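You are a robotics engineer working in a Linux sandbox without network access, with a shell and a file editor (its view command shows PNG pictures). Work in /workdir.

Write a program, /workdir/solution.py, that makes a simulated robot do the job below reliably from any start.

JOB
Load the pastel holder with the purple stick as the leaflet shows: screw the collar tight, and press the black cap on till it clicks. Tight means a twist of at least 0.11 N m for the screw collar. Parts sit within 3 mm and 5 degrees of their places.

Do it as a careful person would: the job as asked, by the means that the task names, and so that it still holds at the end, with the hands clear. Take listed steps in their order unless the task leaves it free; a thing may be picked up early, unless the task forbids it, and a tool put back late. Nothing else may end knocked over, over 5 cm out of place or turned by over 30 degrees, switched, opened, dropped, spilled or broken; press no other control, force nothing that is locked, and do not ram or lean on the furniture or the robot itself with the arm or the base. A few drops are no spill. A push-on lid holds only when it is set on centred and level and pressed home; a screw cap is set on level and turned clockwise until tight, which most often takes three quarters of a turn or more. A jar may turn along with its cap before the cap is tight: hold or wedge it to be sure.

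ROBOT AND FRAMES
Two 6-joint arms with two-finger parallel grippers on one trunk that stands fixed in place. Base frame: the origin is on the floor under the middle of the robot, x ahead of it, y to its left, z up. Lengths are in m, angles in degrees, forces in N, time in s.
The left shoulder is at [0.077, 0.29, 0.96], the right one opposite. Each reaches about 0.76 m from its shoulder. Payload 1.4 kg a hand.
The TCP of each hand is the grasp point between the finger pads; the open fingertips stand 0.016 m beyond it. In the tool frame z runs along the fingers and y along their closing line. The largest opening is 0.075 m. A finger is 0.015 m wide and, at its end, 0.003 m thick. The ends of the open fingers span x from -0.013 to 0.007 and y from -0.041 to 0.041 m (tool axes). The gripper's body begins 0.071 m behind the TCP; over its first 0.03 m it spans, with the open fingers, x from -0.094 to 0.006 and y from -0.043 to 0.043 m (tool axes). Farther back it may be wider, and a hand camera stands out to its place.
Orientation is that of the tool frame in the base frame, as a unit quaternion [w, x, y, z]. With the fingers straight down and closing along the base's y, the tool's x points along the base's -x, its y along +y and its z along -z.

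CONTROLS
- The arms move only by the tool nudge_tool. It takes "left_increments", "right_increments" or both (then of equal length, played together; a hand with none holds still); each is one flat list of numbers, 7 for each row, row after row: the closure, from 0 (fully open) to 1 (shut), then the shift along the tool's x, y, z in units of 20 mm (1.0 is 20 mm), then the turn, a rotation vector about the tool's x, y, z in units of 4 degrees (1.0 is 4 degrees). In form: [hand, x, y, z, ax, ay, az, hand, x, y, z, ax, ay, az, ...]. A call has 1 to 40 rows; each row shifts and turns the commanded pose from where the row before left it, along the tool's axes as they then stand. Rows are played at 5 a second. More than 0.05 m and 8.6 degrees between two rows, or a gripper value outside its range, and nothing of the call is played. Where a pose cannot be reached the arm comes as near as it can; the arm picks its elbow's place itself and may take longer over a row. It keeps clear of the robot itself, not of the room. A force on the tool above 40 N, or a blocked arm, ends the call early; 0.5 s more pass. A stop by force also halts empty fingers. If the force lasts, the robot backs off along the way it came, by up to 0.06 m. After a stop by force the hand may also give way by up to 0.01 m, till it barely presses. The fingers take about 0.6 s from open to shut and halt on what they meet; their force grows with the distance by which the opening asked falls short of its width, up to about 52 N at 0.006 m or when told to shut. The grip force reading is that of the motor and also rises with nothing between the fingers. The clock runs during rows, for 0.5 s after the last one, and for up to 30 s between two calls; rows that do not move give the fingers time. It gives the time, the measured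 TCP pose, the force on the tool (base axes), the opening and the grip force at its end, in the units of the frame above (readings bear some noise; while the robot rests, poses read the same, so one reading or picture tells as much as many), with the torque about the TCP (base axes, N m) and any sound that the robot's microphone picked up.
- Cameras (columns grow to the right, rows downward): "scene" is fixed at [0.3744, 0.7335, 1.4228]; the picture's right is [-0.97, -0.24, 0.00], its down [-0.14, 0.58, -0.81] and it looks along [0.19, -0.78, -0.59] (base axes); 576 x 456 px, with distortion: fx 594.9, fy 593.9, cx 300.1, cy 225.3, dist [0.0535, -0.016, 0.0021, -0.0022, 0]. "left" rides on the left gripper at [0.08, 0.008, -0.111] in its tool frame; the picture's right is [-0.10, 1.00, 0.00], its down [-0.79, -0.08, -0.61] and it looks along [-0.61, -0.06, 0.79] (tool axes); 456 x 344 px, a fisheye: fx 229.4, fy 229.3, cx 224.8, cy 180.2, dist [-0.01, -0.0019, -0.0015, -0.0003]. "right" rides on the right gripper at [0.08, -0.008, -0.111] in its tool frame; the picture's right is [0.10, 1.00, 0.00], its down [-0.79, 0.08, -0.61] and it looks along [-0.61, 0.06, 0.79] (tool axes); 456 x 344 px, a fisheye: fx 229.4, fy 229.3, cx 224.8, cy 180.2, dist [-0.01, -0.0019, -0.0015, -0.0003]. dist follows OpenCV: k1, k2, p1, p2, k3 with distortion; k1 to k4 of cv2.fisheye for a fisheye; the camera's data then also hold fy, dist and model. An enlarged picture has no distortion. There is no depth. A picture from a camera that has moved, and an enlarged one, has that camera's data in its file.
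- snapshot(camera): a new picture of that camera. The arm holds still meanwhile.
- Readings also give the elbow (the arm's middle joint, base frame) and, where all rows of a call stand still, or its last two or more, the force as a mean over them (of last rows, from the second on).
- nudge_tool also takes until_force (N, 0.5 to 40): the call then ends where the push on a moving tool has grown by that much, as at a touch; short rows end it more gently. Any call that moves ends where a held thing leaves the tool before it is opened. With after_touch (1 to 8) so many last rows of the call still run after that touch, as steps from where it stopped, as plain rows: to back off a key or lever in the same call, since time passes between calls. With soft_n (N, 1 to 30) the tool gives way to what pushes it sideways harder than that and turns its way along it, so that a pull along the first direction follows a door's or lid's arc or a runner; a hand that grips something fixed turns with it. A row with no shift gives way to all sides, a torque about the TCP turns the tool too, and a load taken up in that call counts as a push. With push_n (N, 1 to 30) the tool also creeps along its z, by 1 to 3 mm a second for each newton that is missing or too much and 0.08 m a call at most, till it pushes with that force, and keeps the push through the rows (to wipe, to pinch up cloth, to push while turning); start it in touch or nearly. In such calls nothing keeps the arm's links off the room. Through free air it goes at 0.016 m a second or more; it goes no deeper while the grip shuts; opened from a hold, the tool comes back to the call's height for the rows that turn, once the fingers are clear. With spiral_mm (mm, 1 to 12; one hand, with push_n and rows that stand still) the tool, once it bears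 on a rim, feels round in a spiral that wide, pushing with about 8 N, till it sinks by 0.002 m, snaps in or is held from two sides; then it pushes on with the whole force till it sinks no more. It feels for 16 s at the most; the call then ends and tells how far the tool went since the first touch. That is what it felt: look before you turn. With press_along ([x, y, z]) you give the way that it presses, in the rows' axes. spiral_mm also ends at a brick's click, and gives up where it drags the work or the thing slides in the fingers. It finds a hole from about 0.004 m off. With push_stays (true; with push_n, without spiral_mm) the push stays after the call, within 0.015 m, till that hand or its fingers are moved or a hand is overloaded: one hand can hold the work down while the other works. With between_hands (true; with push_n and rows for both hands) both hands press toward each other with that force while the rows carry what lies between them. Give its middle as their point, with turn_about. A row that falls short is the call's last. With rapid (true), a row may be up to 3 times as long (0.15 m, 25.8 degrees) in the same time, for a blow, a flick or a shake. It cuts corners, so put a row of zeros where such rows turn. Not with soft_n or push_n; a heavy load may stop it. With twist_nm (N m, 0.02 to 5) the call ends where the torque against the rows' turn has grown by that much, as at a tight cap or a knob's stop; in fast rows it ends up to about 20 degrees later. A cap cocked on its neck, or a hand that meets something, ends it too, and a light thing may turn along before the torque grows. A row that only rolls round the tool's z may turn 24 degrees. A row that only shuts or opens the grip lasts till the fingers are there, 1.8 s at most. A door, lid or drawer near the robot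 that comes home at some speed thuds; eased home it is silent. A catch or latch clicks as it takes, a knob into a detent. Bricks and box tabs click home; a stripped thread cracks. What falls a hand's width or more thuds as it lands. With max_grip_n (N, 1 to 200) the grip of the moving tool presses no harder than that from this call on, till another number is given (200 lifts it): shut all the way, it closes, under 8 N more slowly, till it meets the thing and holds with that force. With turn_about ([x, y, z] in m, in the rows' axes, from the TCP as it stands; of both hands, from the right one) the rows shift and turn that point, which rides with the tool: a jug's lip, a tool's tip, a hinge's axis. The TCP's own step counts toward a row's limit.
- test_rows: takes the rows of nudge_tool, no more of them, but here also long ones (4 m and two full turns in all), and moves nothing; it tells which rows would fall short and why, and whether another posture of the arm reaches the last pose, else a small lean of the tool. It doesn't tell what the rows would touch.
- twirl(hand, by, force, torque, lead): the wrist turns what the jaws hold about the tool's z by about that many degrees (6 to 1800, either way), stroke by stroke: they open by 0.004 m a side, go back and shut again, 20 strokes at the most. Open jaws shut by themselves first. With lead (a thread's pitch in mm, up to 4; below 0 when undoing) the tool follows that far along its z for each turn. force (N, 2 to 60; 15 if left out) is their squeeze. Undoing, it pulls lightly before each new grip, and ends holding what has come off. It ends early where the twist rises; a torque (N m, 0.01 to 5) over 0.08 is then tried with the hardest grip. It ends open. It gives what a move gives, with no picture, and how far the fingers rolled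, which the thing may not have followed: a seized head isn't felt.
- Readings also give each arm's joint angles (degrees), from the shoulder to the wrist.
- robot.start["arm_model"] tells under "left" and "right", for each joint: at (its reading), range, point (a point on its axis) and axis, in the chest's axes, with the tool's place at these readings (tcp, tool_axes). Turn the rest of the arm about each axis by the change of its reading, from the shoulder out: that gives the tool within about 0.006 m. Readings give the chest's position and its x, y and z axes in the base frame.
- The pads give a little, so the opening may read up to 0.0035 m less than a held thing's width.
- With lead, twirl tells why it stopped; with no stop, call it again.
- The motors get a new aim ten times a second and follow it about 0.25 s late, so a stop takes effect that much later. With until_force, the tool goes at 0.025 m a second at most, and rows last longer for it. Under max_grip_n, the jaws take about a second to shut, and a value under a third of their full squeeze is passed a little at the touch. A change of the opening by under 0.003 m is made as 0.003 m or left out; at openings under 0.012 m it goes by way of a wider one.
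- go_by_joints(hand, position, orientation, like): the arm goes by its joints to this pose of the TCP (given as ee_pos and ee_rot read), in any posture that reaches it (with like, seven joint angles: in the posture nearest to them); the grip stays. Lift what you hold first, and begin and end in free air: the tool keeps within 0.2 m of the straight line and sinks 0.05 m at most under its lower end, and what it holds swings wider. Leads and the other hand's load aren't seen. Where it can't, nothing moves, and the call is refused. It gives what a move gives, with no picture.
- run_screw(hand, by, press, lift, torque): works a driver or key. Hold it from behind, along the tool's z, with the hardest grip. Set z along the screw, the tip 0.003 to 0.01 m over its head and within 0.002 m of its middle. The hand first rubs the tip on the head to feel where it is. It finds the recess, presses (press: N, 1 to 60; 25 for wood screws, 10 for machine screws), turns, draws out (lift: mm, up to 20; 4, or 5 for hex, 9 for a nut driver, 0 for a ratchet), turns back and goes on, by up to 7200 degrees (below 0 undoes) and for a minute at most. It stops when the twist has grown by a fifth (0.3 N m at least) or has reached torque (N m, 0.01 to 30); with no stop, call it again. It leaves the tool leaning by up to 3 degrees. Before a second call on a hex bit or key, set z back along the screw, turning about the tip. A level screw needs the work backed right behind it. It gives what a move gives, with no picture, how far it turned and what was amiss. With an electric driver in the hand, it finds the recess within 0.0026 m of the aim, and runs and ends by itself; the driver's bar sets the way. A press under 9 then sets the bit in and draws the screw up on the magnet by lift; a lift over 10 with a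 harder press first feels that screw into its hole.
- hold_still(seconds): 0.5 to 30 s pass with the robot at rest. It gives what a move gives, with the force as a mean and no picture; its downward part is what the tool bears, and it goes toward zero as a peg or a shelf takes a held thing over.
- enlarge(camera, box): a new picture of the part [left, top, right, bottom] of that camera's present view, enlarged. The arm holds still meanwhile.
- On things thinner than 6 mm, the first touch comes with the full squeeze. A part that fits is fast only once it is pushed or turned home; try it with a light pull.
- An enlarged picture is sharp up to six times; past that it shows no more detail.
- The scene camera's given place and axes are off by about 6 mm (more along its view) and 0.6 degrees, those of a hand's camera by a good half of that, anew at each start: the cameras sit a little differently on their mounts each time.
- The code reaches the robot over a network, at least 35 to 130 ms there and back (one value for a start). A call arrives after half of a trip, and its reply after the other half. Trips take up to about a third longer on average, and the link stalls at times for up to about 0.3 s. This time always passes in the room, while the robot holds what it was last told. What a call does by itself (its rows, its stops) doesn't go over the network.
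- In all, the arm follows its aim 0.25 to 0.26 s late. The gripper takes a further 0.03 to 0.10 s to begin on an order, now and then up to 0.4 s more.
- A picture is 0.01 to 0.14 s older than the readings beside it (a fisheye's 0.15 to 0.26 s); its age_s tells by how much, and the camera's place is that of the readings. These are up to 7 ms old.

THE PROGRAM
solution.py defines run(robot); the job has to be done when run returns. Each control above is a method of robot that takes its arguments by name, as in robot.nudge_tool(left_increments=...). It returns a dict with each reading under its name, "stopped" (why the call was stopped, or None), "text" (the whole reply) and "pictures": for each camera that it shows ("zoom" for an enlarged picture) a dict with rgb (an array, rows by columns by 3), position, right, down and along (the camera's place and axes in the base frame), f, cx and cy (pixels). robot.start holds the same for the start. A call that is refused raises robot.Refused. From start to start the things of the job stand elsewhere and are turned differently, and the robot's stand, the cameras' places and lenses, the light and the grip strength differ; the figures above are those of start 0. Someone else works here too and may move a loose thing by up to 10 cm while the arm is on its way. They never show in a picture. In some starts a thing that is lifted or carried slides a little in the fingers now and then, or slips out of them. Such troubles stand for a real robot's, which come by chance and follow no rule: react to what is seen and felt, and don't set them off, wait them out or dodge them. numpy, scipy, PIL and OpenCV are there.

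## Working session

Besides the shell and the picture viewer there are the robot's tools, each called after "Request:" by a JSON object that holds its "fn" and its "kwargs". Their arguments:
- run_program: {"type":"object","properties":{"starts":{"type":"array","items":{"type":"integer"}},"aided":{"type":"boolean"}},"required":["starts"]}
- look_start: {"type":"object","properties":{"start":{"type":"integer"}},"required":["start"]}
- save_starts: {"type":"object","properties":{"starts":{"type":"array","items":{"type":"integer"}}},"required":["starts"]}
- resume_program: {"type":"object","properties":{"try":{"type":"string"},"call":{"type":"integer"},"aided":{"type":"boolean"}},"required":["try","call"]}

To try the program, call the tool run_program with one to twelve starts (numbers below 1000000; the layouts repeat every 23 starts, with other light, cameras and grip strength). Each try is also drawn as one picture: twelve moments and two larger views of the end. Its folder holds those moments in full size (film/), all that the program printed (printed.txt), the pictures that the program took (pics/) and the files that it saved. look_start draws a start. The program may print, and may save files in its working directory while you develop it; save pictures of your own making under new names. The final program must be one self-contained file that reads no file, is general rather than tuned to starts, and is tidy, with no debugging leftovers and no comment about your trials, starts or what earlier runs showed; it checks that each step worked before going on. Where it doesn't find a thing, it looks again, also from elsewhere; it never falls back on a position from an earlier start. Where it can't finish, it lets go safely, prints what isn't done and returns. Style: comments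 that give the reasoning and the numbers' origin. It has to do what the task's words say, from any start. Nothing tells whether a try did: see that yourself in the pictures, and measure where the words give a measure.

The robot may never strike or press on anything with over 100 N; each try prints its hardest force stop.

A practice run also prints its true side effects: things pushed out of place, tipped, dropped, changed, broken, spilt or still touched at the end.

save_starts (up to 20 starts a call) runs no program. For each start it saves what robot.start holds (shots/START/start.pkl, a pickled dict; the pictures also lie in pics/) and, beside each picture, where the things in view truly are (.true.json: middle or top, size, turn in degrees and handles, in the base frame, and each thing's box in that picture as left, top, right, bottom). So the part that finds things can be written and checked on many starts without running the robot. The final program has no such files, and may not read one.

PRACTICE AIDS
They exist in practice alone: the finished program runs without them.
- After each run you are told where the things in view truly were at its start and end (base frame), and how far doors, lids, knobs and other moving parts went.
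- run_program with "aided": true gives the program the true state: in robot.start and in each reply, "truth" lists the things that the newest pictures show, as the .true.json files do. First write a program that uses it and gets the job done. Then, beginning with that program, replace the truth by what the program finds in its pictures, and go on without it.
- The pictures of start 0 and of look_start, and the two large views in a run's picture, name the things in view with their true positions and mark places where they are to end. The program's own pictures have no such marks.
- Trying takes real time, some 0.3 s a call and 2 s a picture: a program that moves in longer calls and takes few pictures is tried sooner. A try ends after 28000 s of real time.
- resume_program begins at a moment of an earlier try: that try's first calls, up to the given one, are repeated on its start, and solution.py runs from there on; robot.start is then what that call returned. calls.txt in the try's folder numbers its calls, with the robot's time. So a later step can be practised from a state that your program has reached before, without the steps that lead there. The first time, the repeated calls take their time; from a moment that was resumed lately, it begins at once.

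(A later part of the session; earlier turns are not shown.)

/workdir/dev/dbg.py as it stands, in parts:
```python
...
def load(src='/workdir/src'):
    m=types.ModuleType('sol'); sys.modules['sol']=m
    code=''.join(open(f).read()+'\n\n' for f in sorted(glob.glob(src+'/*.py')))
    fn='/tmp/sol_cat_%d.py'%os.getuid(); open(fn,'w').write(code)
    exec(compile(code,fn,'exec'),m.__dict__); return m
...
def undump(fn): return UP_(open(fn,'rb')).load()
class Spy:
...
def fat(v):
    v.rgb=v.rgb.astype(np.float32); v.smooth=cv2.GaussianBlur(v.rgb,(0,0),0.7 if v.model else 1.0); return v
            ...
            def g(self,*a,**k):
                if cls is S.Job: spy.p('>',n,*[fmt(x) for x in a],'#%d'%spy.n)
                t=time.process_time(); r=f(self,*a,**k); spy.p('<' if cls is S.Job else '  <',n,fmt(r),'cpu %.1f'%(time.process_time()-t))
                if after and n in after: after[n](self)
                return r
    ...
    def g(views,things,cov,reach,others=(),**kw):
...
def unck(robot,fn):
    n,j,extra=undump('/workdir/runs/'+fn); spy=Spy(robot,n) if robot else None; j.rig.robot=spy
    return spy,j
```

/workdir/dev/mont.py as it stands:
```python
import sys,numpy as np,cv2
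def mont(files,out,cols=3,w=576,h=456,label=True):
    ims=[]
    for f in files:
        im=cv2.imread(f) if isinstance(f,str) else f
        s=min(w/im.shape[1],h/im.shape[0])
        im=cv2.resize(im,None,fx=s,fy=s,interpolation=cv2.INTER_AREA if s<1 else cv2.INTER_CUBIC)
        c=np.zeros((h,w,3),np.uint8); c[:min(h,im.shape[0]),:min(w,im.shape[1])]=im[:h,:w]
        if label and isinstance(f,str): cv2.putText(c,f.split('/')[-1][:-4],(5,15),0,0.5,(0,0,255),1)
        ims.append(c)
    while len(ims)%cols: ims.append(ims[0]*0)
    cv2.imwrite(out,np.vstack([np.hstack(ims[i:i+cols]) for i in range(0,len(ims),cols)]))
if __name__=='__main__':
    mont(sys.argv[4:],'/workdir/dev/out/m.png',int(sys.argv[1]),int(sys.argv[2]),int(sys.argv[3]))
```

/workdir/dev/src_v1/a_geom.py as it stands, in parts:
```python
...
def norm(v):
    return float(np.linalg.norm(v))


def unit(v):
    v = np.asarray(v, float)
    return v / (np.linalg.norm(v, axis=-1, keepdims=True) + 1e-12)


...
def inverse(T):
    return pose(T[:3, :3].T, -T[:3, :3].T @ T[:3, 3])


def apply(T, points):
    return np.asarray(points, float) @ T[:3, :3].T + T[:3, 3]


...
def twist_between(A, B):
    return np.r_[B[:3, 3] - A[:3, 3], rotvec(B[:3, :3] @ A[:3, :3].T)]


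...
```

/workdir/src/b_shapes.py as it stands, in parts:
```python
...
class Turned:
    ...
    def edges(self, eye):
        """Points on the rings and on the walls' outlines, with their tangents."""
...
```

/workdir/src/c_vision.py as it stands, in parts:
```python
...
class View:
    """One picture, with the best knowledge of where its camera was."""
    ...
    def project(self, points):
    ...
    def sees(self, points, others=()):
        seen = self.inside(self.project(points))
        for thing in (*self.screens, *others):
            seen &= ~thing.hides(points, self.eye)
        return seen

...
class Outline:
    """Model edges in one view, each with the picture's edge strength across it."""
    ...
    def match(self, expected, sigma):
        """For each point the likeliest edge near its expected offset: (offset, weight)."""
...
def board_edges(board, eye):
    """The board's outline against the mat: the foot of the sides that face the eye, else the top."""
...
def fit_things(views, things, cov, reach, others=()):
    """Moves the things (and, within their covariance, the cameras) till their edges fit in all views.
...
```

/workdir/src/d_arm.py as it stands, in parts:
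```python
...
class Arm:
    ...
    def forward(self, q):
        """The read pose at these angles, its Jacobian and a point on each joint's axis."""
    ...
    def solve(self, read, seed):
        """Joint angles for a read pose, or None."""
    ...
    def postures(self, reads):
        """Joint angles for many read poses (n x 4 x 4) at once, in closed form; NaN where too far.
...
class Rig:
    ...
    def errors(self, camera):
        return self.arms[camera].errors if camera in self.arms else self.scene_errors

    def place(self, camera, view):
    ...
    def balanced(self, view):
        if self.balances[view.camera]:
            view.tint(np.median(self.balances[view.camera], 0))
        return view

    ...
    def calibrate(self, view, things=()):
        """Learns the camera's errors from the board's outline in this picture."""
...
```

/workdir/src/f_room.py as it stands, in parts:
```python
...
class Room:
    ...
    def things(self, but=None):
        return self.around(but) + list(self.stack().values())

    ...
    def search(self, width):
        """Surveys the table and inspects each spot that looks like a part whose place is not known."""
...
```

```bash
cd /workdir/dev; python t60.py | tail -14 | cut -c1-700; grep -n "out of reach" ../runs/030_start*/log.txt | cut -c1-330 | head -30
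```

```text
25 29 7 2 ['140 motor-fing', '140 link-fing', '158 fore-fing']
27 36 5 2 ['120 link-fing', '120 link-motor', '120 motor-fing']
28 36 7 2 ['134 link-fing', '134 motor-fing', '137 link-motor']
29 35 3 0 ['139 fing-fing', '139 motor-fing', '148 motor-motor']
30 36 5 2 ['126 motor-fing', '131 fing-fing', '137 link-fing']
30 36 7 4 ['136 link-fing', '136 motor-fing', '138 link-motor']
32 35 4 0 ['135 motor-fing', '136 fing-fing', '159 link-fing']
33 40 7 4 ['135 cam-fing', '136 link-fing', '136 link-motor']
34 41 3 0 ['139 link-fing', '139 link-motor', '139 motor-fing']
34 40 4 2 ['137 link-motor', '137 motor-motor', '140 cam-fing']
36 41 5 2 ['138 motor-fing', '143 link-fing', '145 fing-fing']
36 44 5 2 ['144 link-fing', '144 motor-fing', '152 link-motor']
41 48 5 2 ['143 motor-fing', '146 link-fing', '157 cam-fing']
[('-29', 5, 2), ('-25', 3, 5), ('-20', 3, 5), ('-17', 2, 5), ('-15', 6, 0), ('-15', 4, 6), ('-13', 1, 5), ('-13', 5, 2), ('-13', 4, 5), ('-12', 5, 0), ('-12', 3, 6), ('-11', 4, 4), ('-11', 4, 0), ('-11', 4, 4), ('-11', 4, 2), ('-11', 4, 4), ('-11', 4, 4), ('-11', 4, 2), ('-11', 4, 2), ('-11', 4, 2), ('-11', 3, 4), ('-11', 3, 4), ('-11', 4, 2), ('-11', 4, 2), ('-11', 4, 4)]
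../runs/030_start1/log.txt:510:   #310 t545 l [ 386.1 -146.2  815.4] F [-2.5  3.  -0.4] M [0.04, 0.06, -0.04] op 45/0  {'left hand out of reach, approached as far as the arm can': 'row 13 (row 13: the arm would meet the other arm; short by 0.005 m and 1.0 degrees)'}
../runs/030_start1/log.txt:518:   #313 t546 l [ 387.8 -147.9  817.4] F [-1.7  2.5  0.8] M [0.05, 0.03, -0.03] op 45/0  {'left hand out of reach, approached as far as the arm can': 'row 1 (row 1: the arm would meet the other arm; short by 0.006 m and 2.0 degrees)'}
../runs/030_start1/log.txt:519:   #314 t547 l [ 387.9 -147.9  817.4] F [-1.5  3.1  1.2] M [0.03, 0.07, -0.07] op 45/0  {'left hand out of reach, approached as far as the arm can': 'row 1 (row 1: the arm would meet the other arm; short by 0.015 m and 1.0 degrees)'}
../runs/030_start1/log.txt:570:   #352 t606 l [406.6 -84.4 853.3] F [-2.4  3.7  0.7] M [0.04, 0.1, -0.05] op 46/0  {'left hand out of reach, approached as far as the arm can': 'row 14 (row 14: the arm would meet the other arm; short by 0.019 m and 2.0 degrees)'}
../runs/030_start1/log.txt:580:   #357 t612 l [ 470.6  126.4 1040.2] F [ 2.1 -0.6  0.5] M [-0.08, -0.06, 0.03] op 46/0  {'left hand out of reach, approached as far as the arm can': 'row 6 (row 6: joint 4 at its end (1 is at the shoulder); short by 0.021 m and 2.0 degrees)'}
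../runs/030_start1/log.txt:630:   #394 t666 l [408.4 -87.1 852.2] F [-1.9  3.4 -0.4] M [0.05, 0.05, -0.06] op 46/0  {'left hand out of reach, approached as far as the arm can': 'row 14 (row 14: the arm would meet the other arm; short by 0.015 m and 1.0 degrees)'}
../runs/030_start1/log.txt:644:   #401 t677 l [ 393.1  217.4 1065.5] F [ 2.5 -1.1  1.8] M [-0.03, -0.06, 0.02] op 46/0  {'left hand out of reach, approached as far as the arm can': 'row 12 (row 12: joint 4 at its end (1 is at the shoulder); short by 0.022 m and 2.0 degrees)'}
../runs/030_start1/log.txt:694:   #438 t733 l [411.  -85.5 871.7] F [-2.9  3.5  0.5] M [0.05, 0.06, -0.02] op 46/0  {'left hand out of reach, approached as far as the arm can': 'row 22 (row 22: the arm would meet the other arm; short by 0.008 m and 0.0 degrees)'}
../runs/030_start1/log.txt:704:   #443 t739 l [ 487.3   65.4 1090. ] F [-2.4  1.8 -2.4] M [-0.04, -0.09, 0.04] op 46/0  {'left hand out of reach, approached as far as the arm can': 'row 3 (row 3: joint 4 at its end (1 is at the shoulder); short by 0.033 m and 2.0 degrees)'}
../runs/030_start1/log.txt:754:   #480 t794 l [406.6 -84.8 853.7] F [-3.1  4.2  0.4] M [0.02, 0.04, -0.08] op 46/0  {'left hand out of reach, approached as far as the arm can': 'row 14 (row 14: the arm would meet the other arm; short by 0.018 m and 2.0 degrees)'}
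../runs/030_start1/log.txt:764:   #485 t800 l [ 429.7  177.  1058.3] F [ 2.7 -1.2  3.2] M [-0.04, -0.07, 0.02] op 46/0  {'left hand out of reach, approached as far as the arm can': 'row 8 (row 8: joint 4 at its end (1 is at the shoulder); short by 0.011 m and 1.0 degrees)'}
../runs/030_start1/log.txt:814:   #522 t856 l [410.1 -84.  872.1] F [-2.3  3.6 -0.7] M [0.02, 0.04, -0.04] op 46/0  {'left hand out of reach, approached as far as the arm can': 'row 21 (row 21: the arm would meet the other arm; short by 0.009 m and 1.0 degrees)'}
../runs/030_start1/log.txt:824:   #527 t862 l [ 488.    65.2 1108.5] F [-1.6  1.9 -0.4] M [-0.05, -0.07, 0.01] op 46/0  {'left hand out of reach, approached as far as the arm can': 'row 2 (row 2: joint 4 at its end (1 is at the shoulder); short by 0.005 m and 0.0 degrees)'}
../runs/030_start12/log.txt:628:   #393 t688 l [434.2 -24.5 927.5] F [ 0.9 -0.1  1.8] M [-0.08, 0.02, -0.01] op 46/0  {'left hand out of reach, approached as far as the arm can': 'row 22 (row 22: the arm would meet the other arm; short by 0.008 m and 5.0 degrees)'}
../runs/030_start16/log.txt:365:   #215 t340 l [ 370.4 -127.6  795.2] F [ 0.  -0.1 -2. ] M [-0.02, -0.05, -0.01] op 33/26  {'left hand out of reach, approached as far as the arm can': 'row 4 (row 4: the arm would meet the other arm; short by 0.004 m and 0.0 degrees)'}
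../runs/030_start21/log.txt:557:   #338 t572 l [ 395.  -111.3  780.4] F [ 0.2 -1.2 -1.9] M [-0.07, 0.02, 0.03] op 27/16  {'left hand out of reach, approached as far as the arm can': 'row 3 (row 3: the arm would meet the other arm; short by 0.007 m and 0.0 degrees)'}
../runs/030_start21/log.txt:560:   #339 t575 l [ 396.9 -113.8  786.6] F [ 0.1  0.2 -1.5] M [0.0, -0.01, 0.0] op 27/16  {'left hand out of reach, approached as far as the arm can': 'row 1 (row 1: the arm would meet the other arm; short by 0.014 m and 3.0 degrees)'}
../runs/030_start5/log.txt:59:   #53 t81 l [423.2 -77.1 866.5] F [-3.3  6.  -0.6] M [0.06, 0.07, -0.07] op 75/0  {'left hand out of reach, approached as far as the arm can': 'row 20 (row 20: the arm would meet the other arm; short by 0.018 m and 3.0 degrees)'}
../runs/030_start8/log.txt:120:   #80 t132 l [553.5 140.  978.1] F [-0.4 -0.6  1.5] M [0.04, 0.05, 0.02] op 75/0  {'left hand out of reach, approached as far as the arm can': 'row 32 (row 32: the arm would meet the other arm; short by 0.004 m and 0.0 degrees)'}
../runs/030_start8/log.txt:180:   #110 t168 l [ 516.4  145.2 1056.5] F [4.  1.8 2.2] M [-0.02, 0.02, -0.03] op 75/0  {'left hand out of reach, approached as far as the arm can': 'row 7 (row 7: the arm would meet the other arm; short by 0.004 m and 2.0 degrees)'}
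../runs/030_start8/log.txt:199:   #115 t171 r [542.1  13.8 917. ] F [0.7 1.3 0.4] M [0.06, 0.02, 0.02] op 36/0  {'right hand out of reach, approached as far as the arm can': 'row 1 (row 1: the arm would meet the other arm; short by 0.023 m and 7.0 degrees)'}
```

```bash
cd /workdir/dev; cat > t61.py <<'E'
from dbg import *
import re
from scipy.optimize import minimize
arms,out=undump('/workdir/runs/032_start0/guard.pkl')
L,R=arms['left'],arms['right']
print(L.points*1e3, apply(inverse(L.home),L.points)*1e3)
def pts(a,q,zs):
    T,_,P=a.forward(q)
    wrist=apply(T,[-.044,0,-.166])
    return [(P[1],P[2]),(P[2],P[3]),(P[3],wrist),(wrist,apply(T,[-.044,0,zs]))]
def sd(A,B):
    a=np.linspace(*A,25);b=np.linspace(*B,25); return np.linalg.norm(a[:,None]-b[None],axis=-1).min()
names=['upper','fore','link','motor']
for zs in (-.1,-.07,-.04,0):
  trig=[];ok=[]
  for qr,path,text in out:
    m=re.search(r'\(row (\d+): (.*?); short by ([\d.]+)',text)
    B=pts(R,qr,zs)
    def d(q):
        A=pts(L,q,zs); return min((sd(A[i],B[j]),names[i],names[j]) for i in range(4) for j in range(4))
    if m and 'other arm' in m.group(2):
        k=int(m.group(1))-1; x=d(path[k]); trig.append((x[0]+float(m.group(3)),*x[1:]))
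    elif not m: ok.append(min(d(q) for q in path[-12::3]+[path[-1]]))
  trig.sort(); ok.sort()
  print(zs,'trig q',np.quantile([t[0] for t in trig],[0,.1,.25,.5,.75,.9,1])*1e3,[('%.0f'%(t[0]*1e3),)+t[1:] for t in trig[-8:]])
  print('   ok q',np.quantile([t[0] for t in ok],[0,.02,.05,.1,.25])*1e3)
E
python t61.py
```

```text
[[  59.9  299.9  918.9]
 [  77.1  289.7  959.8]
 [ 137.8  253.9 1214.2]
 [ 353.   126.7 1247.4]
 [ 387.6  106.4 1173.7]
 [ 353.5  125.9 1138.1]] [[ 250.5  175.6   85.7]
 [ 233.3  165.    45. ]
 [ 172.3  125.8 -208.9]
 [ -43.5   -0.7 -240.3]
 [ -78.1  -19.9 -166.3]
 [ -44.     0.  -131. ]]
-0.1 trig q [ 49.5 103.1 115.6 130.2 145.9 164.4 204.6] [('175', 'motor', 'motor'), ('175', 'link', 'motor'), ('187', 'motor', 'motor'), ('189', 'link', 'motor'), ('195', 'link', 'motor'), ('196', 'fore', 'motor'), ('198', 'link', 'motor'), ('205', 'motor', 'motor')]
   ok q [ 66.1  85.3  98.8 108.2 140. ]
-0.07 trig q [ 42.2  84.2  96.9 116.6 132.6 152.9 181.6] [('156', 'motor', 'motor'), ('157', 'motor', 'motor'), ('159', 'motor', 'motor'), ('174', 'link', 'motor'), ('177', 'motor', 'motor'), ('181', 'link', 'motor'), ('181', 'motor', 'motor'), ('182', 'motor', 'motor')]
   ok q [ 28.2  44.9  65.5  82.1 114.9]
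-0.04 trig q [ 33.4  62.5  81.3 107.7 124.  143.9 174.2] [('149', 'motor', 'motor'), ('150', 'motor', 'motor'), ('150', 'motor', 'motor'), ('150', 'link', 'motor'), ('151', 'link', 'motor'), ('168', 'link', 'motor'), ('170', 'motor', 'motor'), ('174', 'motor', 'motor')]
   ok q [ 6.5 25.6 36.4 59.6 92.2]
0 trig q [ 18.   42.3  64.5  94.  115.1 136.5 164.8] [('145', 'link', 'motor'), ('145', 'link', 'motor'), ('145', 'link', 'motor'), ('148', 'motor', 'motor'), ('150', 'link', 'motor'), ('158', 'link', 'motor'), ('159', 'motor', 'motor'), ('165', 'motor', 'motor')]
   ok q [ 2.1  4.8 16.5 32.4 64.3]
```

```bash
cd /workdir; for s in 1 4 6 16 8; do echo "== $s"; grep -E "REFIT|^< confirm|^> confirm" runs/030_start$s/log.txt | cut -c1-170 | grep -A1 -B1 REFIT | grep -v "^--" | tail -12; done; python - <<'E'
import json,glob,collections
c=collections.defaultdict(list)
for f in glob.glob('/workdir/shots/*/pics/*scene*.true.json'):
    d=json.load(open(f)); d=d if isinstance(d,list) else d.get('things',d)
    for t in d: c[t['name']].append(t.get('centre') or t.get('top') or t.get('middle'))
for k,v in c.items(): print(k,len(v),v[:2])
E
```

```text
== 1
> confirm left cap[ 413.3 -166.9  753.5][-97.3  23.   -0. ] #397
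  REFIT 31 cap[ 404.6 -159.6  753.5][-96.8  25.2   0. ] (-10.6738, 0.2966)
< confirm None cpu 0.1
> confirm left cap[ 410.8 -164.5  753.5][-97.4  22.8  -0.1] #439
  REFIT 33 cap[ 411.5 -165.2  753.5][-97.4  22.5  -0. ] (-17.4566, 0.2605)
< confirm None cpu 0.1
> confirm left cap[ 410.2 -163.9  753.5][-97.4  22.6  -0.1] #481
  REFIT 35 cap[ 408.4 -162.3  753.5][-97.5  22.2   0.1] (0.5175, 0.3526)
< confirm None cpu 0.1
> confirm left cap[ 410.5 -164.3  753.5][-97.4  22.7  -0.1] #523
  REFIT 37 cap[ 411.8 -166.1  753.5][-97.3  23.1   0. ] (-0.9497, 0.3451)
< confirm None cpu 0.1
== 4
  REFIT 46 cap[381.1   1.  761.9][99.9  4.1  0.1] (30.3389, 0.5072)
> confirm right cap[382.1   1.5 761.9][99.9  3.7  0.1] #678
  REFIT 47 cap[381.6   1.4 761.9][99.9  3.5  0.1] (14.9455, 0.4259)
< confirm None cpu 0.1
  REFIT 49 cap[381.4   1.  761.9][99.9  4.1  0.1] (30.7608, 0.5094)
> confirm right cap[382.2   1.5 761.8][99.9  3.8  0.1] #725
  REFIT 50 cap[381.7   1.2 761.9][100.    3.1   0. ] (12.7956, 0.4150)
< confirm None cpu 0.1
  REFIT 52 cap[381.1   0.7 761.9][99.9  4.3  0.1] (26.1797, 0.4856)
> confirm right cap[382.    1.4 761.9][99.9  3.8  0.1] #772
  REFIT 53 cap[382.1   0.9 761.9][99.9  3.4  0. ] (10.8808, 0.4050)
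< confirm None cpu 0.1
== 6
> confirm right cap[ 462.2 -290.2  761.9][-100.    -0.1   -0.1] #531
  REFIT 38 cap[ 462.6 -290.   761.9][-100.    -0.6    0. ] (16.2878, 0.4314)
< confirm None cpu 0.1
> confirm right cap[ 462.3 -290.2  761.8][-100.    -0.3   -0.1] #572
  REFIT 40 cap[ 462.7 -290.   761.9][-100.    -0.6   -0. ] (18.2452, 0.4412)
< confirm None cpu 0.1
> confirm right cap[ 462.  -290.3  761.9][-100.    -0.2   -0.1] #613
  REFIT 42 cap[ 462.6 -290.1  761.9][-100.    -0.6    0. ] (20.5990, 0.4530)
< confirm cap[ 462.6 -290.1  761.9][-100.    -0.6    0. ] cpu 0.1
> confirm right cap[ 462.6 -290.1  761.9][-100.    -0.6    0. ] #615
  REFIT 43 cap[ 462.3 -289.9  761.9][-100.    -0.8    0. ] (4.6816, 0.3734)
< confirm None cpu 0.1
== 16
> confirm left cap[350.7 -18.6 761.9][-100.    -1.    -0.1] #533
  REFIT 37 cap[348.8 -19.5 761.9][-100.    -0.4   -0. ] (21.1471, 0.4563)
< confirm cap[348.8 -19.5 761.9][-100.    -0.4   -0. ] cpu 0.1
> confirm left cap[346.   95.2 765.9][ -0.1  -0.1 100. ] #635
  REFIT 67 cap[345.6  95.9 766. ][ -0.   -0.1 100. ] (8.6620, 0.3976)
< confirm None cpu 0.1
> confirm left cap[346.5  96.1 766. ][ -0.1  -0.1 100. ] #676
  REFIT 69 cap[346.1  96.5 766. ][ -0.1  -0.1 100. ] (16.5122, 0.4412)
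< confirm None cpu 0.1
> confirm left cap[346.2  95.4 765.9][ -0.1  -0.  100. ] #717
  REFIT 71 cap[345.8  96.5 766. ][ -0.  -0. 100.] (10.4398, 0.4077)
< confirm None cpu 0.1
== 8
> confirm left stick[473.4 149.3 775.5][ -0.1  -0.1 100. ] #291
  REFIT 25 stick[480.1 148.4 775.5][ -0.1  -0.2 100. ] (32.8389, 0.5863)
< confirm stick[480.1 148.4 775.5][ -0.1  -0.2 100. ] cpu 0.1
> confirm left stick[480.1 148.4 775.5][ -0.1  -0.2 100. ] #293
  REFIT 26 stick[494.8 142.1 775.5][ -0.1  -0.2 100. ] (26.1878, 0.5384)
< confirm stick[494.8 142.1 775.5][ -0.1  -0.2 100. ] cpu 0.1
> confirm left stick[473.1 149.8 775.5][ -0.2  -0.1 100. ] #334
  REFIT 28 stick[479.7 147.8 775.5][ -0.1  -0.2 100. ] (34.6253, 0.5991)
< confirm stick[479.7 147.8 775.5][ -0.1  -0.2 100. ] cpu 0.1
> confirm left stick[479.7 147.8 775.5][ -0.1  -0.2 100. ] #336
  REFIT 29 stick[493.8 142.7 775.5][ -0.1  -0.2 100. ] (26.0801, 0.5376)
< confirm stick[493.8 142.7 775.5][ -0.1  -0.2 100. ] cpu 0.1
collet 23 [[0.475, -0.028, 0.762], [0.399, -0.147, 0.75]]
purple pastel stick 23 [[0.391, 0.175, 0.775], [0.468, 0.147, 0.775]]
screw collar 23 [[0.483, -0.09, 0.763], [0.439, -0.037, 0.763]]
holder cap 23 [[0.567, -0.114, 0.762], [0.51, -0.123, 0.762]]
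orange pastel stick 23 [[0.487, 0.125, 0.775], [0.537, 0.075, 0.775]]
holder barrel 23 [[0.517, 0.05, 0.8], [0.567, 0.0, 0.8]]
loading board 23 [[0.487, 0.05, 0.76], [0.537, 0.0, 0.76]]
teal pastel stick 23 [[0.487, 0.225, 0.775], [0.537, 0.175, 0.775]]
yellow painting shirt 2 [[0.472, 0.585, 0.764], [0.421, 0.535, 0.764]]
holder leaflet 1 [[0.689, 0.06, 0.873]]
red duster 5 [[0.469, -0.653, 0.754], [0.519, -0.703, 0.754]]
orange duster 2 [[0.599, -0.439, 0.755], [0.599, -0.439, 0.755]]
```

```bash
cd /workdir; python dev/mont.py 3 420 420 runs/030_start1/ref033.jpg runs/030_start4/ref050.jpg runs/030_start6/ref043.jpg runs/030_start16/ref067.jpg runs/030_start8/ref025.jpg runs/030_start8/ref026.jpg
```

```text
(no output)
```

View /workdir/dev/out/m.png

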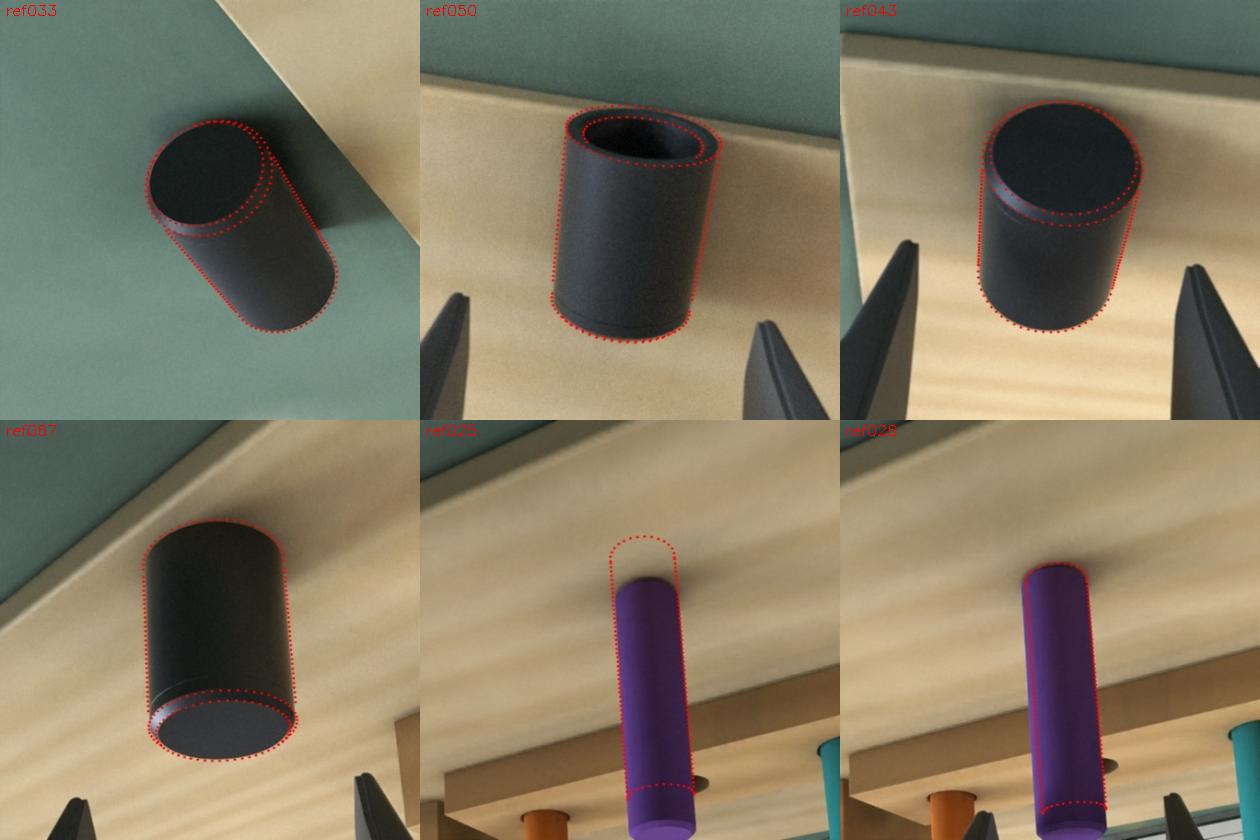

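```bash
cd /workdir; grep -n -E "TRUE|LOOSE|REC|REFIT|^> take|calibrate|PRINT" runs/030_start8/log.txt | cut -c1-330 | sed -n '20,60p'
```

```text
61:  REC 3 (165.7856, 0.6803, collar[440.3 -33.6 763.2][ -0.6  -0.1 100. ])
64:   LOOSE (stick[473.  149.3 775.5][ -0.1  -0.1 100. ], cap[ 510.4 -121.2  761.9][ 85.8 -51.3   0.1], collar[440.1 -33.7 763.5][ -0.1  -0.  100. ]) []
68:  < calibrate 110 cpu 0.0
71:  < calibrate 123 cpu 0.0
72:  REC 4 (137.5552, 0.7397, collet[ 398.7 -143.9  748.8][-99.9   2.2  -2.5])
75:   LOOSE (stick[473.  149.3 775.5][ -0.1  -0.1 100. ], cap[ 510.4 -121.2  761.9][ 85.8 -51.3   0.1], collar[440.1 -33.7 763.5][ -0.1  -0.  100. ], collet[ 398.2 -144.   750. ][-100.     2.3   -0. ]) []
77:   TRUE collet [ 399. -147.  750.] y90 t90 | stick [468. 147. 775.] y60 t0 | collar [439. -37. 763.] y8 t0 | cap [ 510. -123.  762.] y-27 t90 | barrel [567.   0. 800.] y-90 t0 | board [537.   0. 760.] y-90 t0 |
94:> take right collet[ 398.2 -144.   750. ][-100.     2.3   -0. ] T[ 9.5  0.  15.3] z[-79.3   0.  -60.9] x[-60.9   0.   79.3] #63
97:  < calibrate 85 cpu 0.0
99:  REFIT 5 collet[ 397.1 -144.4  750. ][-100.     1.9   -0.1] (33.9135, 0.5460)
103:  REFIT 6 collet[ 396.3 -142.7  750. ][-100.     1.7   -0.1] (31.1409, 0.5300)
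119:  < calibrate 115 cpu 0.0
121:PRINT a move was refused: it found no way there; nothing moved
122:  < calibrate 57 cpu 0.0
181:PRINT a move was refused: it found no way there; nothing moved
182:  < calibrate 26 cpu 0.0
187:   TRUE collet [567.   0. 851.] y-164 t0 | stick [468. 147. 775.] y60 t0 | collar [439. -37. 763.] y8 t0 | cap [ 512. -121.  762.] y60 t90 | barrel [567.   0. 800.] y-90 t0 | board [537.   0. 760.] y-90 t0 |
189:   TRUE collet [567.   0. 851.] y-164 t0 | stick [468. 147. 775.] y60 t0 | collar [439. -37. 763.] y8 t0 | cap [ 512. -121.  762.] y60 t90 | barrel [567.   0. 800.] y-90 t0 | board [537.   0. 760.] y-90 t0 |
198:> take left stick[473.  149.3 775.5][ -0.1  -0.1 100. ] T[-5.3  1.9 21.7] z[ 66.4 -24.2 -70.7] x[-66.4  24.2 -70.7] #114
203:  < calibrate 119 cpu 0.0
205:  REFIT 13 stick[478.8 147.8 775.5][ -0.1  -0.2 100. ] (41.9241, 0.6516)
209:  REFIT 14 stick[495.2 141.3 775.5][ -0.1  -0.1 100. ] (28.6900, 0.5564)
211:PRINT the purple stick is no longer where it was
226:  < calibrate 148 cpu 0.0
229:  < calibrate 113 cpu 0.0
232:  < calibrate 76 cpu 0.0
237:  < calibrate 139 cpu 0.0
240:  < calibrate 113 cpu 0.0
243:  < calibrate 94 cpu 0.0
246:  < calibrate 153 cpu 0.0
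250:  < calibrate 98 cpu 0.0
253:  < calibrate 113 cpu 0.0
254:  REC 15 (161.2350, 0.9197, stick[473.3 149.7 774.7][ -1.   -0.1 100. ])
257:   LOOSE (cap[ 510.4 -121.2  761.9][ 85.8 -51.3   0.1], collar[440.1 -33.7 763.5][ -0.1  -0.  100. ], stick[473.  149.8 775.5][ -0.2  -0.1 100. ]) []
259:   TRUE collet [567.   0. 851.] y-164 t0 | stick [468. 147. 775.] y60 t0 | collar [439. -37. 763.] y8 t0 | cap [ 512. -121.  762.] y60 t90 | barrel [567.   0. 800.] y-90 t0 | board [537.   0. 760.] y-90 t0 |
262:> take left stick[473.  149.8 775.5][ -0.2  -0.1 100. ] T[-5.3  1.9 21.7] z[ 66.4 -24.2 -70.7] x[-66.4  24.2 -70.7] #159
265:  < calibrate 25 cpu 0.0
267:  REFIT 16 stick[480.3 147.6 775.5][ -0.1  -0.2 100. ] (33.3227, 0.5897)
271:  REFIT 17 stick[494.7 142.  775.5][ -0.1  -0.2 100. ] (28.0825, 0.5520)
273:PRINT the purple stick is no longer where it was
288:  < calibrate 147 cpu 0.0
```

```bash
cd /workdir; sed -n '196,212p;260,274p' runs/030_start8/log.txt | cut -c1-260; ls runs/030_start8/pics | sed -n '60,100p' | tr '\n' ' '
```

```text
> plan stick[473.  149.3 775.5][ -0.1  -0.1 100. ] True #114
< plan (0.0175, left, T[-5.3  1.9 21.7] z[ 66.4 -24.2 -70.7] x[-66.4  24.2 -70.7], T[-4.9  2.8 21.7] z[ 61.2 -35.4 -70.7] x[-61.2  35.4 -70.7], None) cpu 2.4
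> take left stick[473.  149.3 775.5][ -0.1  -0.1 100. ] T[-5.3  1.9 21.7] z[ 66.4 -24.2 -70.7] x[-66.4  24.2 -70.7] #114
   #115 t171 r [542.1  13.8 917. ] F [0.7 1.3 0.4] M [0.06, 0.02, 0.02] op 36/0  {'right hand out of reach, approached as far as the arm can': 'row 1 (row 1: the arm would meet the other arm; short by 0.023 m and 7.0 degrees)'}
   #116 t173 r go_by_joints [ 280.6 -217.3 1013.1] F [1.2 1.5 0.3] M [-0.02, -0.06, 0.03] op 36/0  
   #117 t177 l [478.5 153.8 899.8] F [-0.2  0.1 -0.2] M [0.03, 0.0, -0.04] op 32/0  
   #118 t178 l go_by_joints [454.4 151.8 842.9] F [-0.1  0.5  1. ] M [0.01, -0.07, -0.06] op 32/0  
  < calibrate 119 cpu 0.0
> confirm left stick[473.  149.3 775.5][ -0.1  -0.1 100. ] #119
  REFIT 13 stick[478.8 147.8 775.5][ -0.1  -0.2 100. ] (41.9241, 0.6516)
< confirm stick[478.8 147.8 775.5][ -0.1  -0.2 100. ] cpu 0.1
   #121 t180 l [453.5 151.5 814.6] F [-0.1  0.9 -0.7] M [0.01, -0.01, 0.0] op 32/0  
> confirm left stick[478.8 147.8 775.5][ -0.1  -0.2 100. ] #121
  REFIT 14 stick[495.2 141.3 775.5][ -0.1  -0.1 100. ] (28.6900, 0.5564)
< confirm stick[495.2 141.3 775.5][ -0.1  -0.1 100. ] cpu 0.1
PRINT the purple stick is no longer where it was
> recover #122
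> plan stick[473.  149.8 775.5][ -0.2  -0.1 100. ] True #159
< plan (0.0175, left, T[-5.3  1.9 21.7] z[ 66.4 -24.2 -70.7] x[-66.4  24.2 -70.7], T[-4.9  2.8 21.7] z[ 61.2 -35.4 -70.7] x[-61.2  35.4 -70.7], None) cpu 2.2
> take left stick[473.  149.8 775.5][ -0.2  -0.1 100. ] T[-5.3  1.9 21.7] z[ 66.4 -24.2 -70.7] x[-66.4  24.2 -70.7] #159
   #160 t241 l [442.  157.2 827.4] F [0.6 0.2 0.2] M [0.0, 0.01, -0.01] op 32/0  
   #161 t242 l go_by_joints [442.  157.4 827.4] F [ 0.4 -0.1 -0.1] M [0.01, 0.01, -0.03] op 32/0  
  < calibrate 25 cpu 0.0
> confirm left stick[473.  149.8 775.5][ -0.2  -0.1 100. ] #162
  REFIT 16 stick[480.3 147.6 775.5][ -0.1  -0.2 100. ] (33.3227, 0.5897)
< confirm stick[480.3 147.6 775.5][ -0.1  -0.2 100. ] cpu 0.1
   #164 t244 l [456.5 151.1 814.5] F [ 1.4  1.1 -0.3] M [0.02, 0.03, 0.01] op 32/0  
> confirm left stick[480.3 147.6 775.5][ -0.1  -0.2 100. ] #164
  REFIT 17 stick[494.7 142.  775.5][ -0.1  -0.2 100. ] (28.0825, 0.5520)
< confirm stick[494.7 142.  775.5][ -0.1  -0.2 100. ] cpu 0.1
PRINT the purple stick is no longer where it was
> recover #165
077_scene.png 081_right.json 081_right.png 082_zoom.json 082_zoom.png 084_zoom.json 084_zoom.png 097_right.json 097_right.png 101_left.json 101_left.png 102_zoom.json 102_zoom.png 103_zoom.json 103_zoom.png 105_zoom.json 105_zoom.png 106_zoom.json 106_zoom.png 119_zoom.json 119_zoom.png 120_zoom.json 120_zoom.png 123_zoom.json 123_zoom.png 124_zoom.json 124_zoom.png 136_left.json 136_left.png 137_zoom.json 137_zoom.png 138_zoom.json 138_zoom.png 139_scene.json 139_scene.png 145_left.json 145_left.png 146_zoom.json 146_zoom.png 148_zoom.json 148_zoom.png 
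```

```bash
cd /workdir/runs/030_start8; python - <<'E'
import json,glob
for f in sorted(glob.glob('pics/*left.json'))[:30]:
    d=json.load(open(f)); print(f,[round(x,3) for x in d['position']],[round(x,2) for x in d['along']])
E
sed -n '115,124p;176,186p' log.txt | cut -c1-250
```

```text
pics/000_left.json [0.182, 0.079, 1.117] [0.61, -0.07, -0.79]
pics/008_left.json [0.364, 0.118, 1.011] [0.8, -0.06, -0.6]
pics/011_left.json [0.399, 0.162, 0.958] [0.62, -0.51, -0.59]
pics/015_left.json [0.415, 0.088, 0.946] [0.74, 0.19, -0.64]
pics/038_left.json [0.343, 0.104, 0.921] [0.86, 0.23, -0.45]
pics/043_left.json [0.38, 0.252, 0.918] [0.52, -0.74, -0.43]
pics/101_left.json [0.553, 0.277, 0.966] [-0.0, -0.99, 0.11]
pics/136_left.json [0.49, 0.281, 1.049] [0.18, -0.98, 0.08]
pics/145_left.json [0.327, 0.201, 0.862] [0.93, -0.35, -0.12]
pics/158_left.json [0.359, 0.114, 1.013] [0.79, 0.0, -0.62]
pics/161_left.json [0.399, 0.159, 0.963] [0.64, -0.51, -0.58]
pics/165_left.json [0.416, 0.085, 0.943] [0.74, 0.2, -0.64]
pics/184_left.json [0.345, 0.103, 0.92] [0.86, 0.24, -0.45]
pics/188_left.json [0.379, 0.251, 0.917] [0.53, -0.73, -0.43]
pics/193_left.json [0.315, 0.202, 0.856] [0.93, -0.32, -0.19]
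pics/205_left.json [0.36, 0.111, 1.013] [0.78, 0.01, -0.62]
pics/208_left.json [0.397, 0.159, 0.96] [0.63, -0.51, -0.59]
pics/211_left.json [0.417, 0.085, 0.945] [0.74, 0.2, -0.64]
pics/230_left.json [0.343, 0.107, 0.921] [0.86, 0.24, -0.45]
pics/234_left.json [0.378, 0.252, 0.916] [0.53, -0.73, -0.44]
pics/239_left.json [0.315, 0.203, 0.857] [0.93, -0.33, -0.19]
pics/251_left.json [0.361, 0.113, 1.013] [0.78, 0.0, -0.62]
pics/254_left.json [0.397, 0.159, 0.96] [0.63, -0.51, -0.59]
pics/257_left.json [0.417, 0.084, 0.944] [0.74, 0.2, -0.64]
pics/275_left.json [0.344, 0.106, 0.92] [0.86, 0.24, -0.45]
pics/279_left.json [0.379, 0.25, 0.917] [0.52, -0.73, -0.43]
pics/284_left.json [0.313, 0.204, 0.855] [0.93, -0.33, -0.19]
pics/296_left.json [0.361, 0.112, 1.014] [0.79, 0.0, -0.62]
pics/299_left.json [0.397, 0.159, 0.959] [0.62, -0.51, -0.6]
pics/302_left.json [0.416, 0.085, 0.944] [0.74, 0.2, -0.64]
< take None cpu 0.3
> insert right T[-8.2  4.8 15.3] z[ 68.7 -39.7 -60.9] x[ 52.7 -30.4  79.3] #76
   #77 t122 r [560.5   1.  911.7] F [ 3.6  3.5 -0.5] M [-0.01, 0.03, -0.01] op 18/18  
   #78 t123 r go_by_joints [560.7   0.9 911.5] F [-1.2 -1.2 -0.3] M [0.03, 0.02, -0.03] op 18/17  
  < calibrate 115 cpu 0.0
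   #80 t132 l [553.5 140.  978.1] F [-0.4 -0.6  1.5] M [0.04, 0.05, 0.02] op 75/0  {'left hand out of reach, approached as far as the arm can': 'row 32 (row 32: the arm would meet the other arm; short by 0.004 m and 0.0 degrees)'}
PRINT a move was refused: it found no way there; nothing moved
  < calibrate 57 cpu 0.0
> gauge right (barrel[570.    0.5 800.5][  0.   0. 100.]) #81
  FIT 7 [49.1 81. ]
   #109 t165 r [542.2  13.7 916.6] F [ 0.5 -0.2  0. ] M [0.02, 0.01, 0.0] op 36/0  
< insert None cpu 3.2
> sits collet #109
> seat_of collet #109
   #110 t168 l [ 516.4  145.2 1056.5] F [4.  1.8 2.2] M [-0.02, 0.02, -0.03] op 75/0  {'left hand out of reach, approached as far as the arm can': 'row 7 (row 7: the arm would meet the other arm; short by 0.004 m and 2.0 degrees)'}
PRINT a move was refused: it found no way there; nothing moved
  < calibrate 26 cpu 0.0
  FIT 12 [74.1 75. ]
        collet[568.6   1.  848.7][  1.   -1.6 100. ] true [567.   0. 851.] 0
        barrel[568.8   0.6 798.2][ -0.3   0.2 100. ] true [567.   0. 800.] 0
< seat_of (collet[568.6   1.  848.7][  1.   -1.6 100. ], 0.0505) cpu 0.5
```

```bash
cd /workdir/runs/030_start8; python ../../dev/mont.py 2 560 420 pics/101_left.png pics/136_left.png pics/145_left.png pics/193_left.png
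```

```text
(no output)
```

View /workdir/dev/out/m.png

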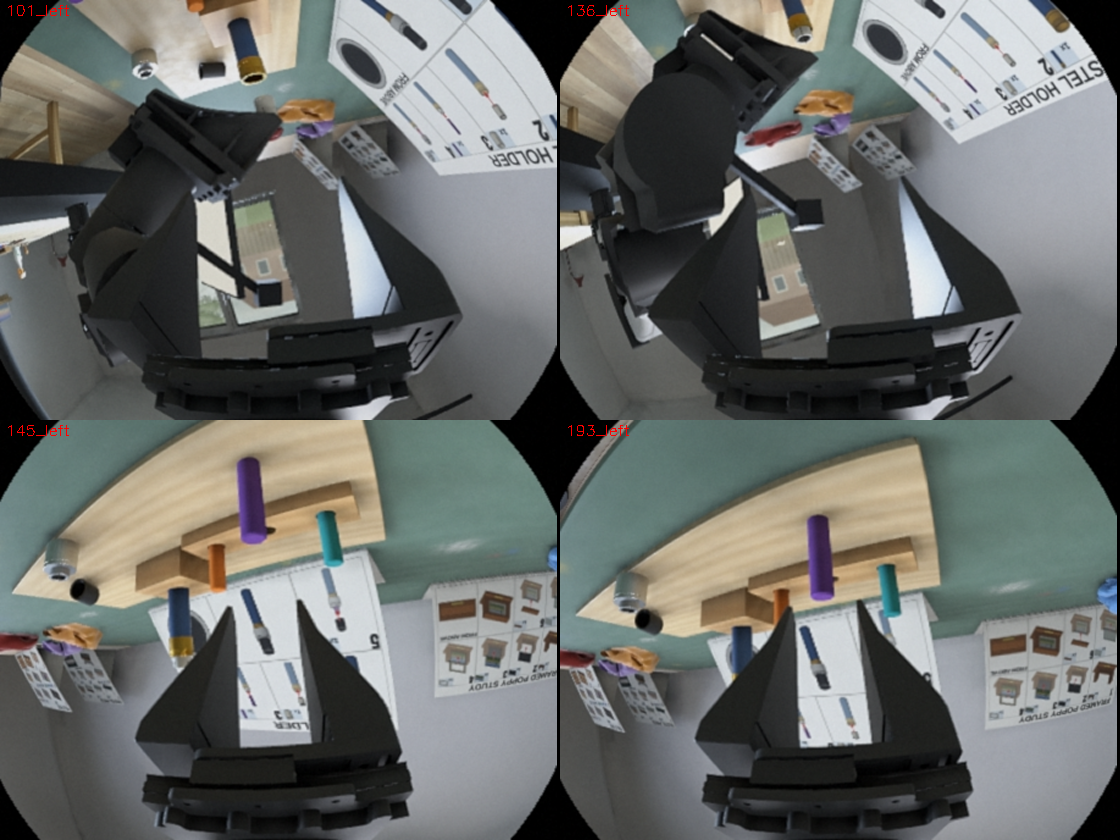

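```bash
cd /workdir/dev; cat > t62.py <<'E'
from dbg import *
import json
from mont import mont
_,j=unck(None,'030_start8/ck_fit_collet.pkl'); g=j.rig; a=g.arms['left']
D='/workdir/runs/030_start8/pics/'
def view(n):
    d=json.load(open(D+n+'.json')); d['rgb']=cv2.imread(D+n+'.png')[...,::-1]; v=View(d)
    T=v.given@inverse(g.mounts['left']); q=a.postures(T[None])[0]
    x,y,z,w=Rotation.from_matrix(T[:3,:3]).as_quat()
    g.reply=dict(g.reply); g.reply['left_ee_rot']=[w,x,y,z]; g.reply['left_ee_pos']=T[:3,3]; qq=np.zeros(7); qq[JOINTS]=q/DEG; g.reply['left_joint angles']=qq
    a.sense=np.zeros(6)
    return g.balanced(g.place('left',v))
ims=[]
for n in sys.argv[1:]:
    v=view(n+'_left'); T0=v.T.copy(); C=v.cov.copy(); x0=a.errors.x.copy()
    P=board_edges(g.board,v.eye)[0]; P=P[v.sees(P,j.things()[1:])]
    im=cv2.resize(np.clip(v.rgb[...,::-1],0,255).astype(np.uint8),None,fx=2,fy=2)
    for u in v.project(P): cv2.circle(im,tuple(int(t) for t in (u+.5)*2),1,(255,0,0),-1)
    c=g.calibrate(v,j.things()[1:]); tw=twist_between(T0,v.T)
    for u in v.project(P): cv2.circle(im,tuple(int(t) for t in (u+.5)*2),1,(0,0,255),-1)
    ims.append(im)
    print(n,c,len(P),tw[:3]*1e3,tw[3:]/DEG,'sd',np.sqrt(np.diag(C))*np.r_[[1e3]*3,[1/DEG]*3],'chi2 %.1f'%(tw@np.linalg.inv(C)@tw))
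mont(ims,'out/m.png',2,700,528)
E
python t62.py 145; python t62.py 193;echo; python t62.py 101 136 145 193
```

```text
145 119 128 [4.  1.7 3. ] [-0.1 -1.5 -0.8] sd [2.  1.2 1.6 0.3 0.7 0.2] chi2 33.9
193 125 135 [-3.   1.7 -1.1] [ 0.3  0.7 -0.1] sd [2.  1.2 1.6 0.3 0.6 0.2] chi2 2.9

101 57 80 [ 0.6 -1.7  0.1] [-0.5 -0.1 -0.4] sd [1.7 2.1 1.3 0.6 0.6 0.3] chi2 1.6
136 25 67 [ 1.4 -0.9  0.3] [ 0.  -0.2 -0. ] sd [1.6 1.4 1.4 0.1 0.3 0.1] chi2 2.1
145 119 128 [4.2 0.7 3.3] [ 0.  -1.4 -0.6] sd [1.9 0.9 1.6 0.3 0.6 0.2] chi2 43.1
193 25 134 [-0.4  0.9  0.4] [0.1 0.  0.2] sd [0.5 0.5 0.9 0.1 0.1 0.1] chi2 17.7
```

```bash
cd /workdir/dev; cat > t63.py <<'E'
from dbg import *
import collections,random
files=sorted(glob.glob('/workdir/runs/030_*/fit*.pkl')); print(len(files))
acc={}
def classes(shape,eye):
    "points, tangents, class index, for rings and walls"
    P,T=shape.edges(eye); r=np.hypot(P[:,0],P[:,1]); wall=T[:,2]>.5
    c=np.zeros(len(P),int)
    for k,(rr,h) in enumerate(shape.rings): c[(~wall)&(abs(r-rr)<1e-6)&(abs(P[:,2]-h)<1e-6)]=k
    radii=sorted(set(shape.tubes[:,1]))
    for k,rr in enumerate(radii): c[wall&(abs(r-rr)<1e-6)]=len(shape.rings)+k
    return P,T,c,len(shape.rings)+len(radii),radii
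for f in files[::2]:
    views,things,cov,reach,others,truth=undump(f); views=[fat(v) for v in views]
    sh=fit_things(views,things,cov,reach,others)
    for t,s in zip(things,sh):
        if s<.45: continue
        for v in views:
            P,T,c,n,radii=classes(t.shape,apply(inverse(t.T),v.eye)); W=apply(t.T,P); seen=v.sees(W,things)
            if seen.sum()<40: continue
            P,T,c,W=P[seen],T[seen],c[seen],W[seen]; px=v.focal[0]/norm(t.at-v.eye)*MM
            o=Outline(v,W,T@t.T[:3,:3].T,1.0*px); off,w=o.match(np.zeros(len(W)),0.8*px); off/=px
            pull=o.pull*MM/px; rad=unit(P*[1,1,0])@t.T[:3,:3].T
            J=np.zeros((len(W),2*n+7)); J[np.arange(len(W)),2*c]=(pull*rad).sum(1); J[np.arange(len(W)),2*c+1]=pull@t.axis
            J[:,2*n:2*n+3]=pull*1; J[:,2*n+3:2*n+6]=np.cross((W-t.at)/MM,pull)*1*DEG; J[:,-1]=.007*(pull*(W-t.at)/MM).sum(1)
            w=w*(w>.3)/.15**2/4
            H=J.T@(J*w[:,None]); g=J.T@(w*off); H[2*n:,2*n:]+=np.eye(7)
            K=H[:2*n,2*n:]@np.linalg.inv(H[2*n:,2*n:])
            a=acc.setdefault(t.shape,[0,0,0,radii,np.zeros(n),np.zeros(n)]); a[0]=a[0]+H[:2*n,:2*n]-K@H[2*n:,:2*n]; a[1]=a[1]+g[:2*n]-K@g[2*n:]; a[2]+=1
            np.add.at(a[4],c,1); np.add.at(a[5],c,w>0)
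for s,(H,g,cnt,radii,tot,hit) in acc.items():
    x=np.linalg.solve(H+np.eye(len(g))/.3**2,g); print(s.name,cnt)
    for k in range(len(g)//2):
        print('   ',('ring',(s.rings[k]*1e3).round(2)) if k<len(s.rings) else ('wall',radii[k-len(s.rings)]*1e3),'dr %.2f dh %.2f'%tuple(x[2*k:2*k+2]),'n %d hit %.2f'%(tot[k],hit[k]/max(tot[k],1)))
E
time python t63.py; python - <<'E'
import json,glob
d=json.load(open(glob.glob('/workdir/shots/3/pics/*scene*.true.json')[0])); d=d if isinstance(d,list) else d.get('things',d)
for t in d: print(t['name'],t.get('size'))
E
```

```text
258
collet 126
    ('ring', array([10., 14.])) dr -0.12 dh 0.04 n 3689 hit 0.83
    ('ring', array([ 8.5, 14. ])) dr -0.10 dh 0.02 n 3100 hit 0.92
    ('ring', array([ 7.5, 13. ])) dr -0.13 dh -0.05 n 1666 hit 0.89
    ('ring', array([ 10. , -13.2])) dr -0.08 dh -0.08 n 788 hit 0.98
    ('ring', array([  9.2, -14. ])) dr -0.16 dh -0.07 n 626 hit 0.96
    ('wall', np.float64(9.2)) dr 0.00 dh 0.00 n 0 hit 0.00
    ('wall', np.float64(10.0)) dr -0.04 dh 0.00 n 3225 hit 0.94
barrel 248
    ('ring', array([12.9, 52.5])) dr -0.03 dh 0.00 n 5228 hit 0.89
    ('ring', array([10.3, 51.5])) dr -0.10 dh -0.00 n 2222 hit 0.92
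    ('ring', array([13. , 32.5])) dr -0.07 dh -0.27 n 7012 hit 0.87
    ('wall', np.float64(12.0)) dr -0.11 dh 0.00 n 17376 hit 0.93
    ('wall', np.float64(12.9)) dr 0.00 dh 0.00 n 0 hit 0.00
    ('wall', np.float64(13.000000000000002)) dr -0.05 dh -0.00 n 3241 hit 0.96
    ('wall', np.float64(13.3)) dr 0.01 dh 0.00 n 1568 hit 0.97
purple stick 131
    ('ring', array([ 7. , 27.2])) dr -0.06 dh 0.07 n 1666 hit 0.70
    ('ring', array([  7. , -27.2])) dr -0.12 dh -0.32 n 507 hit 0.97
    ('wall', np.float64(7.0)) dr -0.01 dh -0.00 n 6649 hit 0.96
collar 149
    ('ring', array([ 17. , -15.5])) dr 0.08 dh -0.07 n 5582 hit 0.89
    ('ring', array([ 13.8, -15.5])) dr 0.20 dh -0.01 n 726 hit 0.66
    ('ring', array([17. ,  8.5])) dr 0.07 dh 0.01 n 6486 hit 0.90
    ('ring', array([10.5,  8.5])) dr -0.07 dh 0.11 n 2170 hit 0.81
    ('ring', array([10.5, 15.5])) dr 0.00 dh 0.06 n 3682 hit 0.89
    ('ring', array([ 7.7, 15.5])) dr -0.05 dh 0.00 n 1852 hit 0.97
    ('wall', np.float64(10.5)) dr 0.02 dh 0.00 n 1025 hit 0.81
    ('wall', np.float64(17.0)) dr 0.18 dh -0.00 n 5154 hit 0.90
cap 46
    ('ring', array([ 13.9, -18. ])) dr -0.20 dh 0.14 n 1644 hit 0.81
    ('ring', array([ 10.8, -17. ])) dr -0.12 dh -0.37 n 596 hit 0.42
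    ('ring', array([13.9, 16.7])) dr -0.30 dh 0.07 n 1168 hit 0.76
    ('ring', array([12.6, 18. ])) dr -0.41 dh 0.08 n 1137 hit 0.82
    ('wall', np.float64(12.6)) dr 0.00 dh 0.00 n 0 hit 0.00
    ('wall', np.float64(13.9)) dr -0.19 dh -0.00 n 1619 hit 0.92
collet [0.02, 0.02, 0.028]
purple pastel stick [0.014, 0.014, 0.055]
screw collar [0.034, 0.034, 0.031]
holder cap [0.028, 0.028, 0.036]
orange pastel stick [0.014, 0.014, 0.055]
holder barrel [0.026, 0.026, 0.105]
loading board [0.44, 0.22, 0.04]
teal pastel stick [0.014, 0.014, 0.055]
real	0m25.642s
user	0m25.203s
sys	0m0.407s
```

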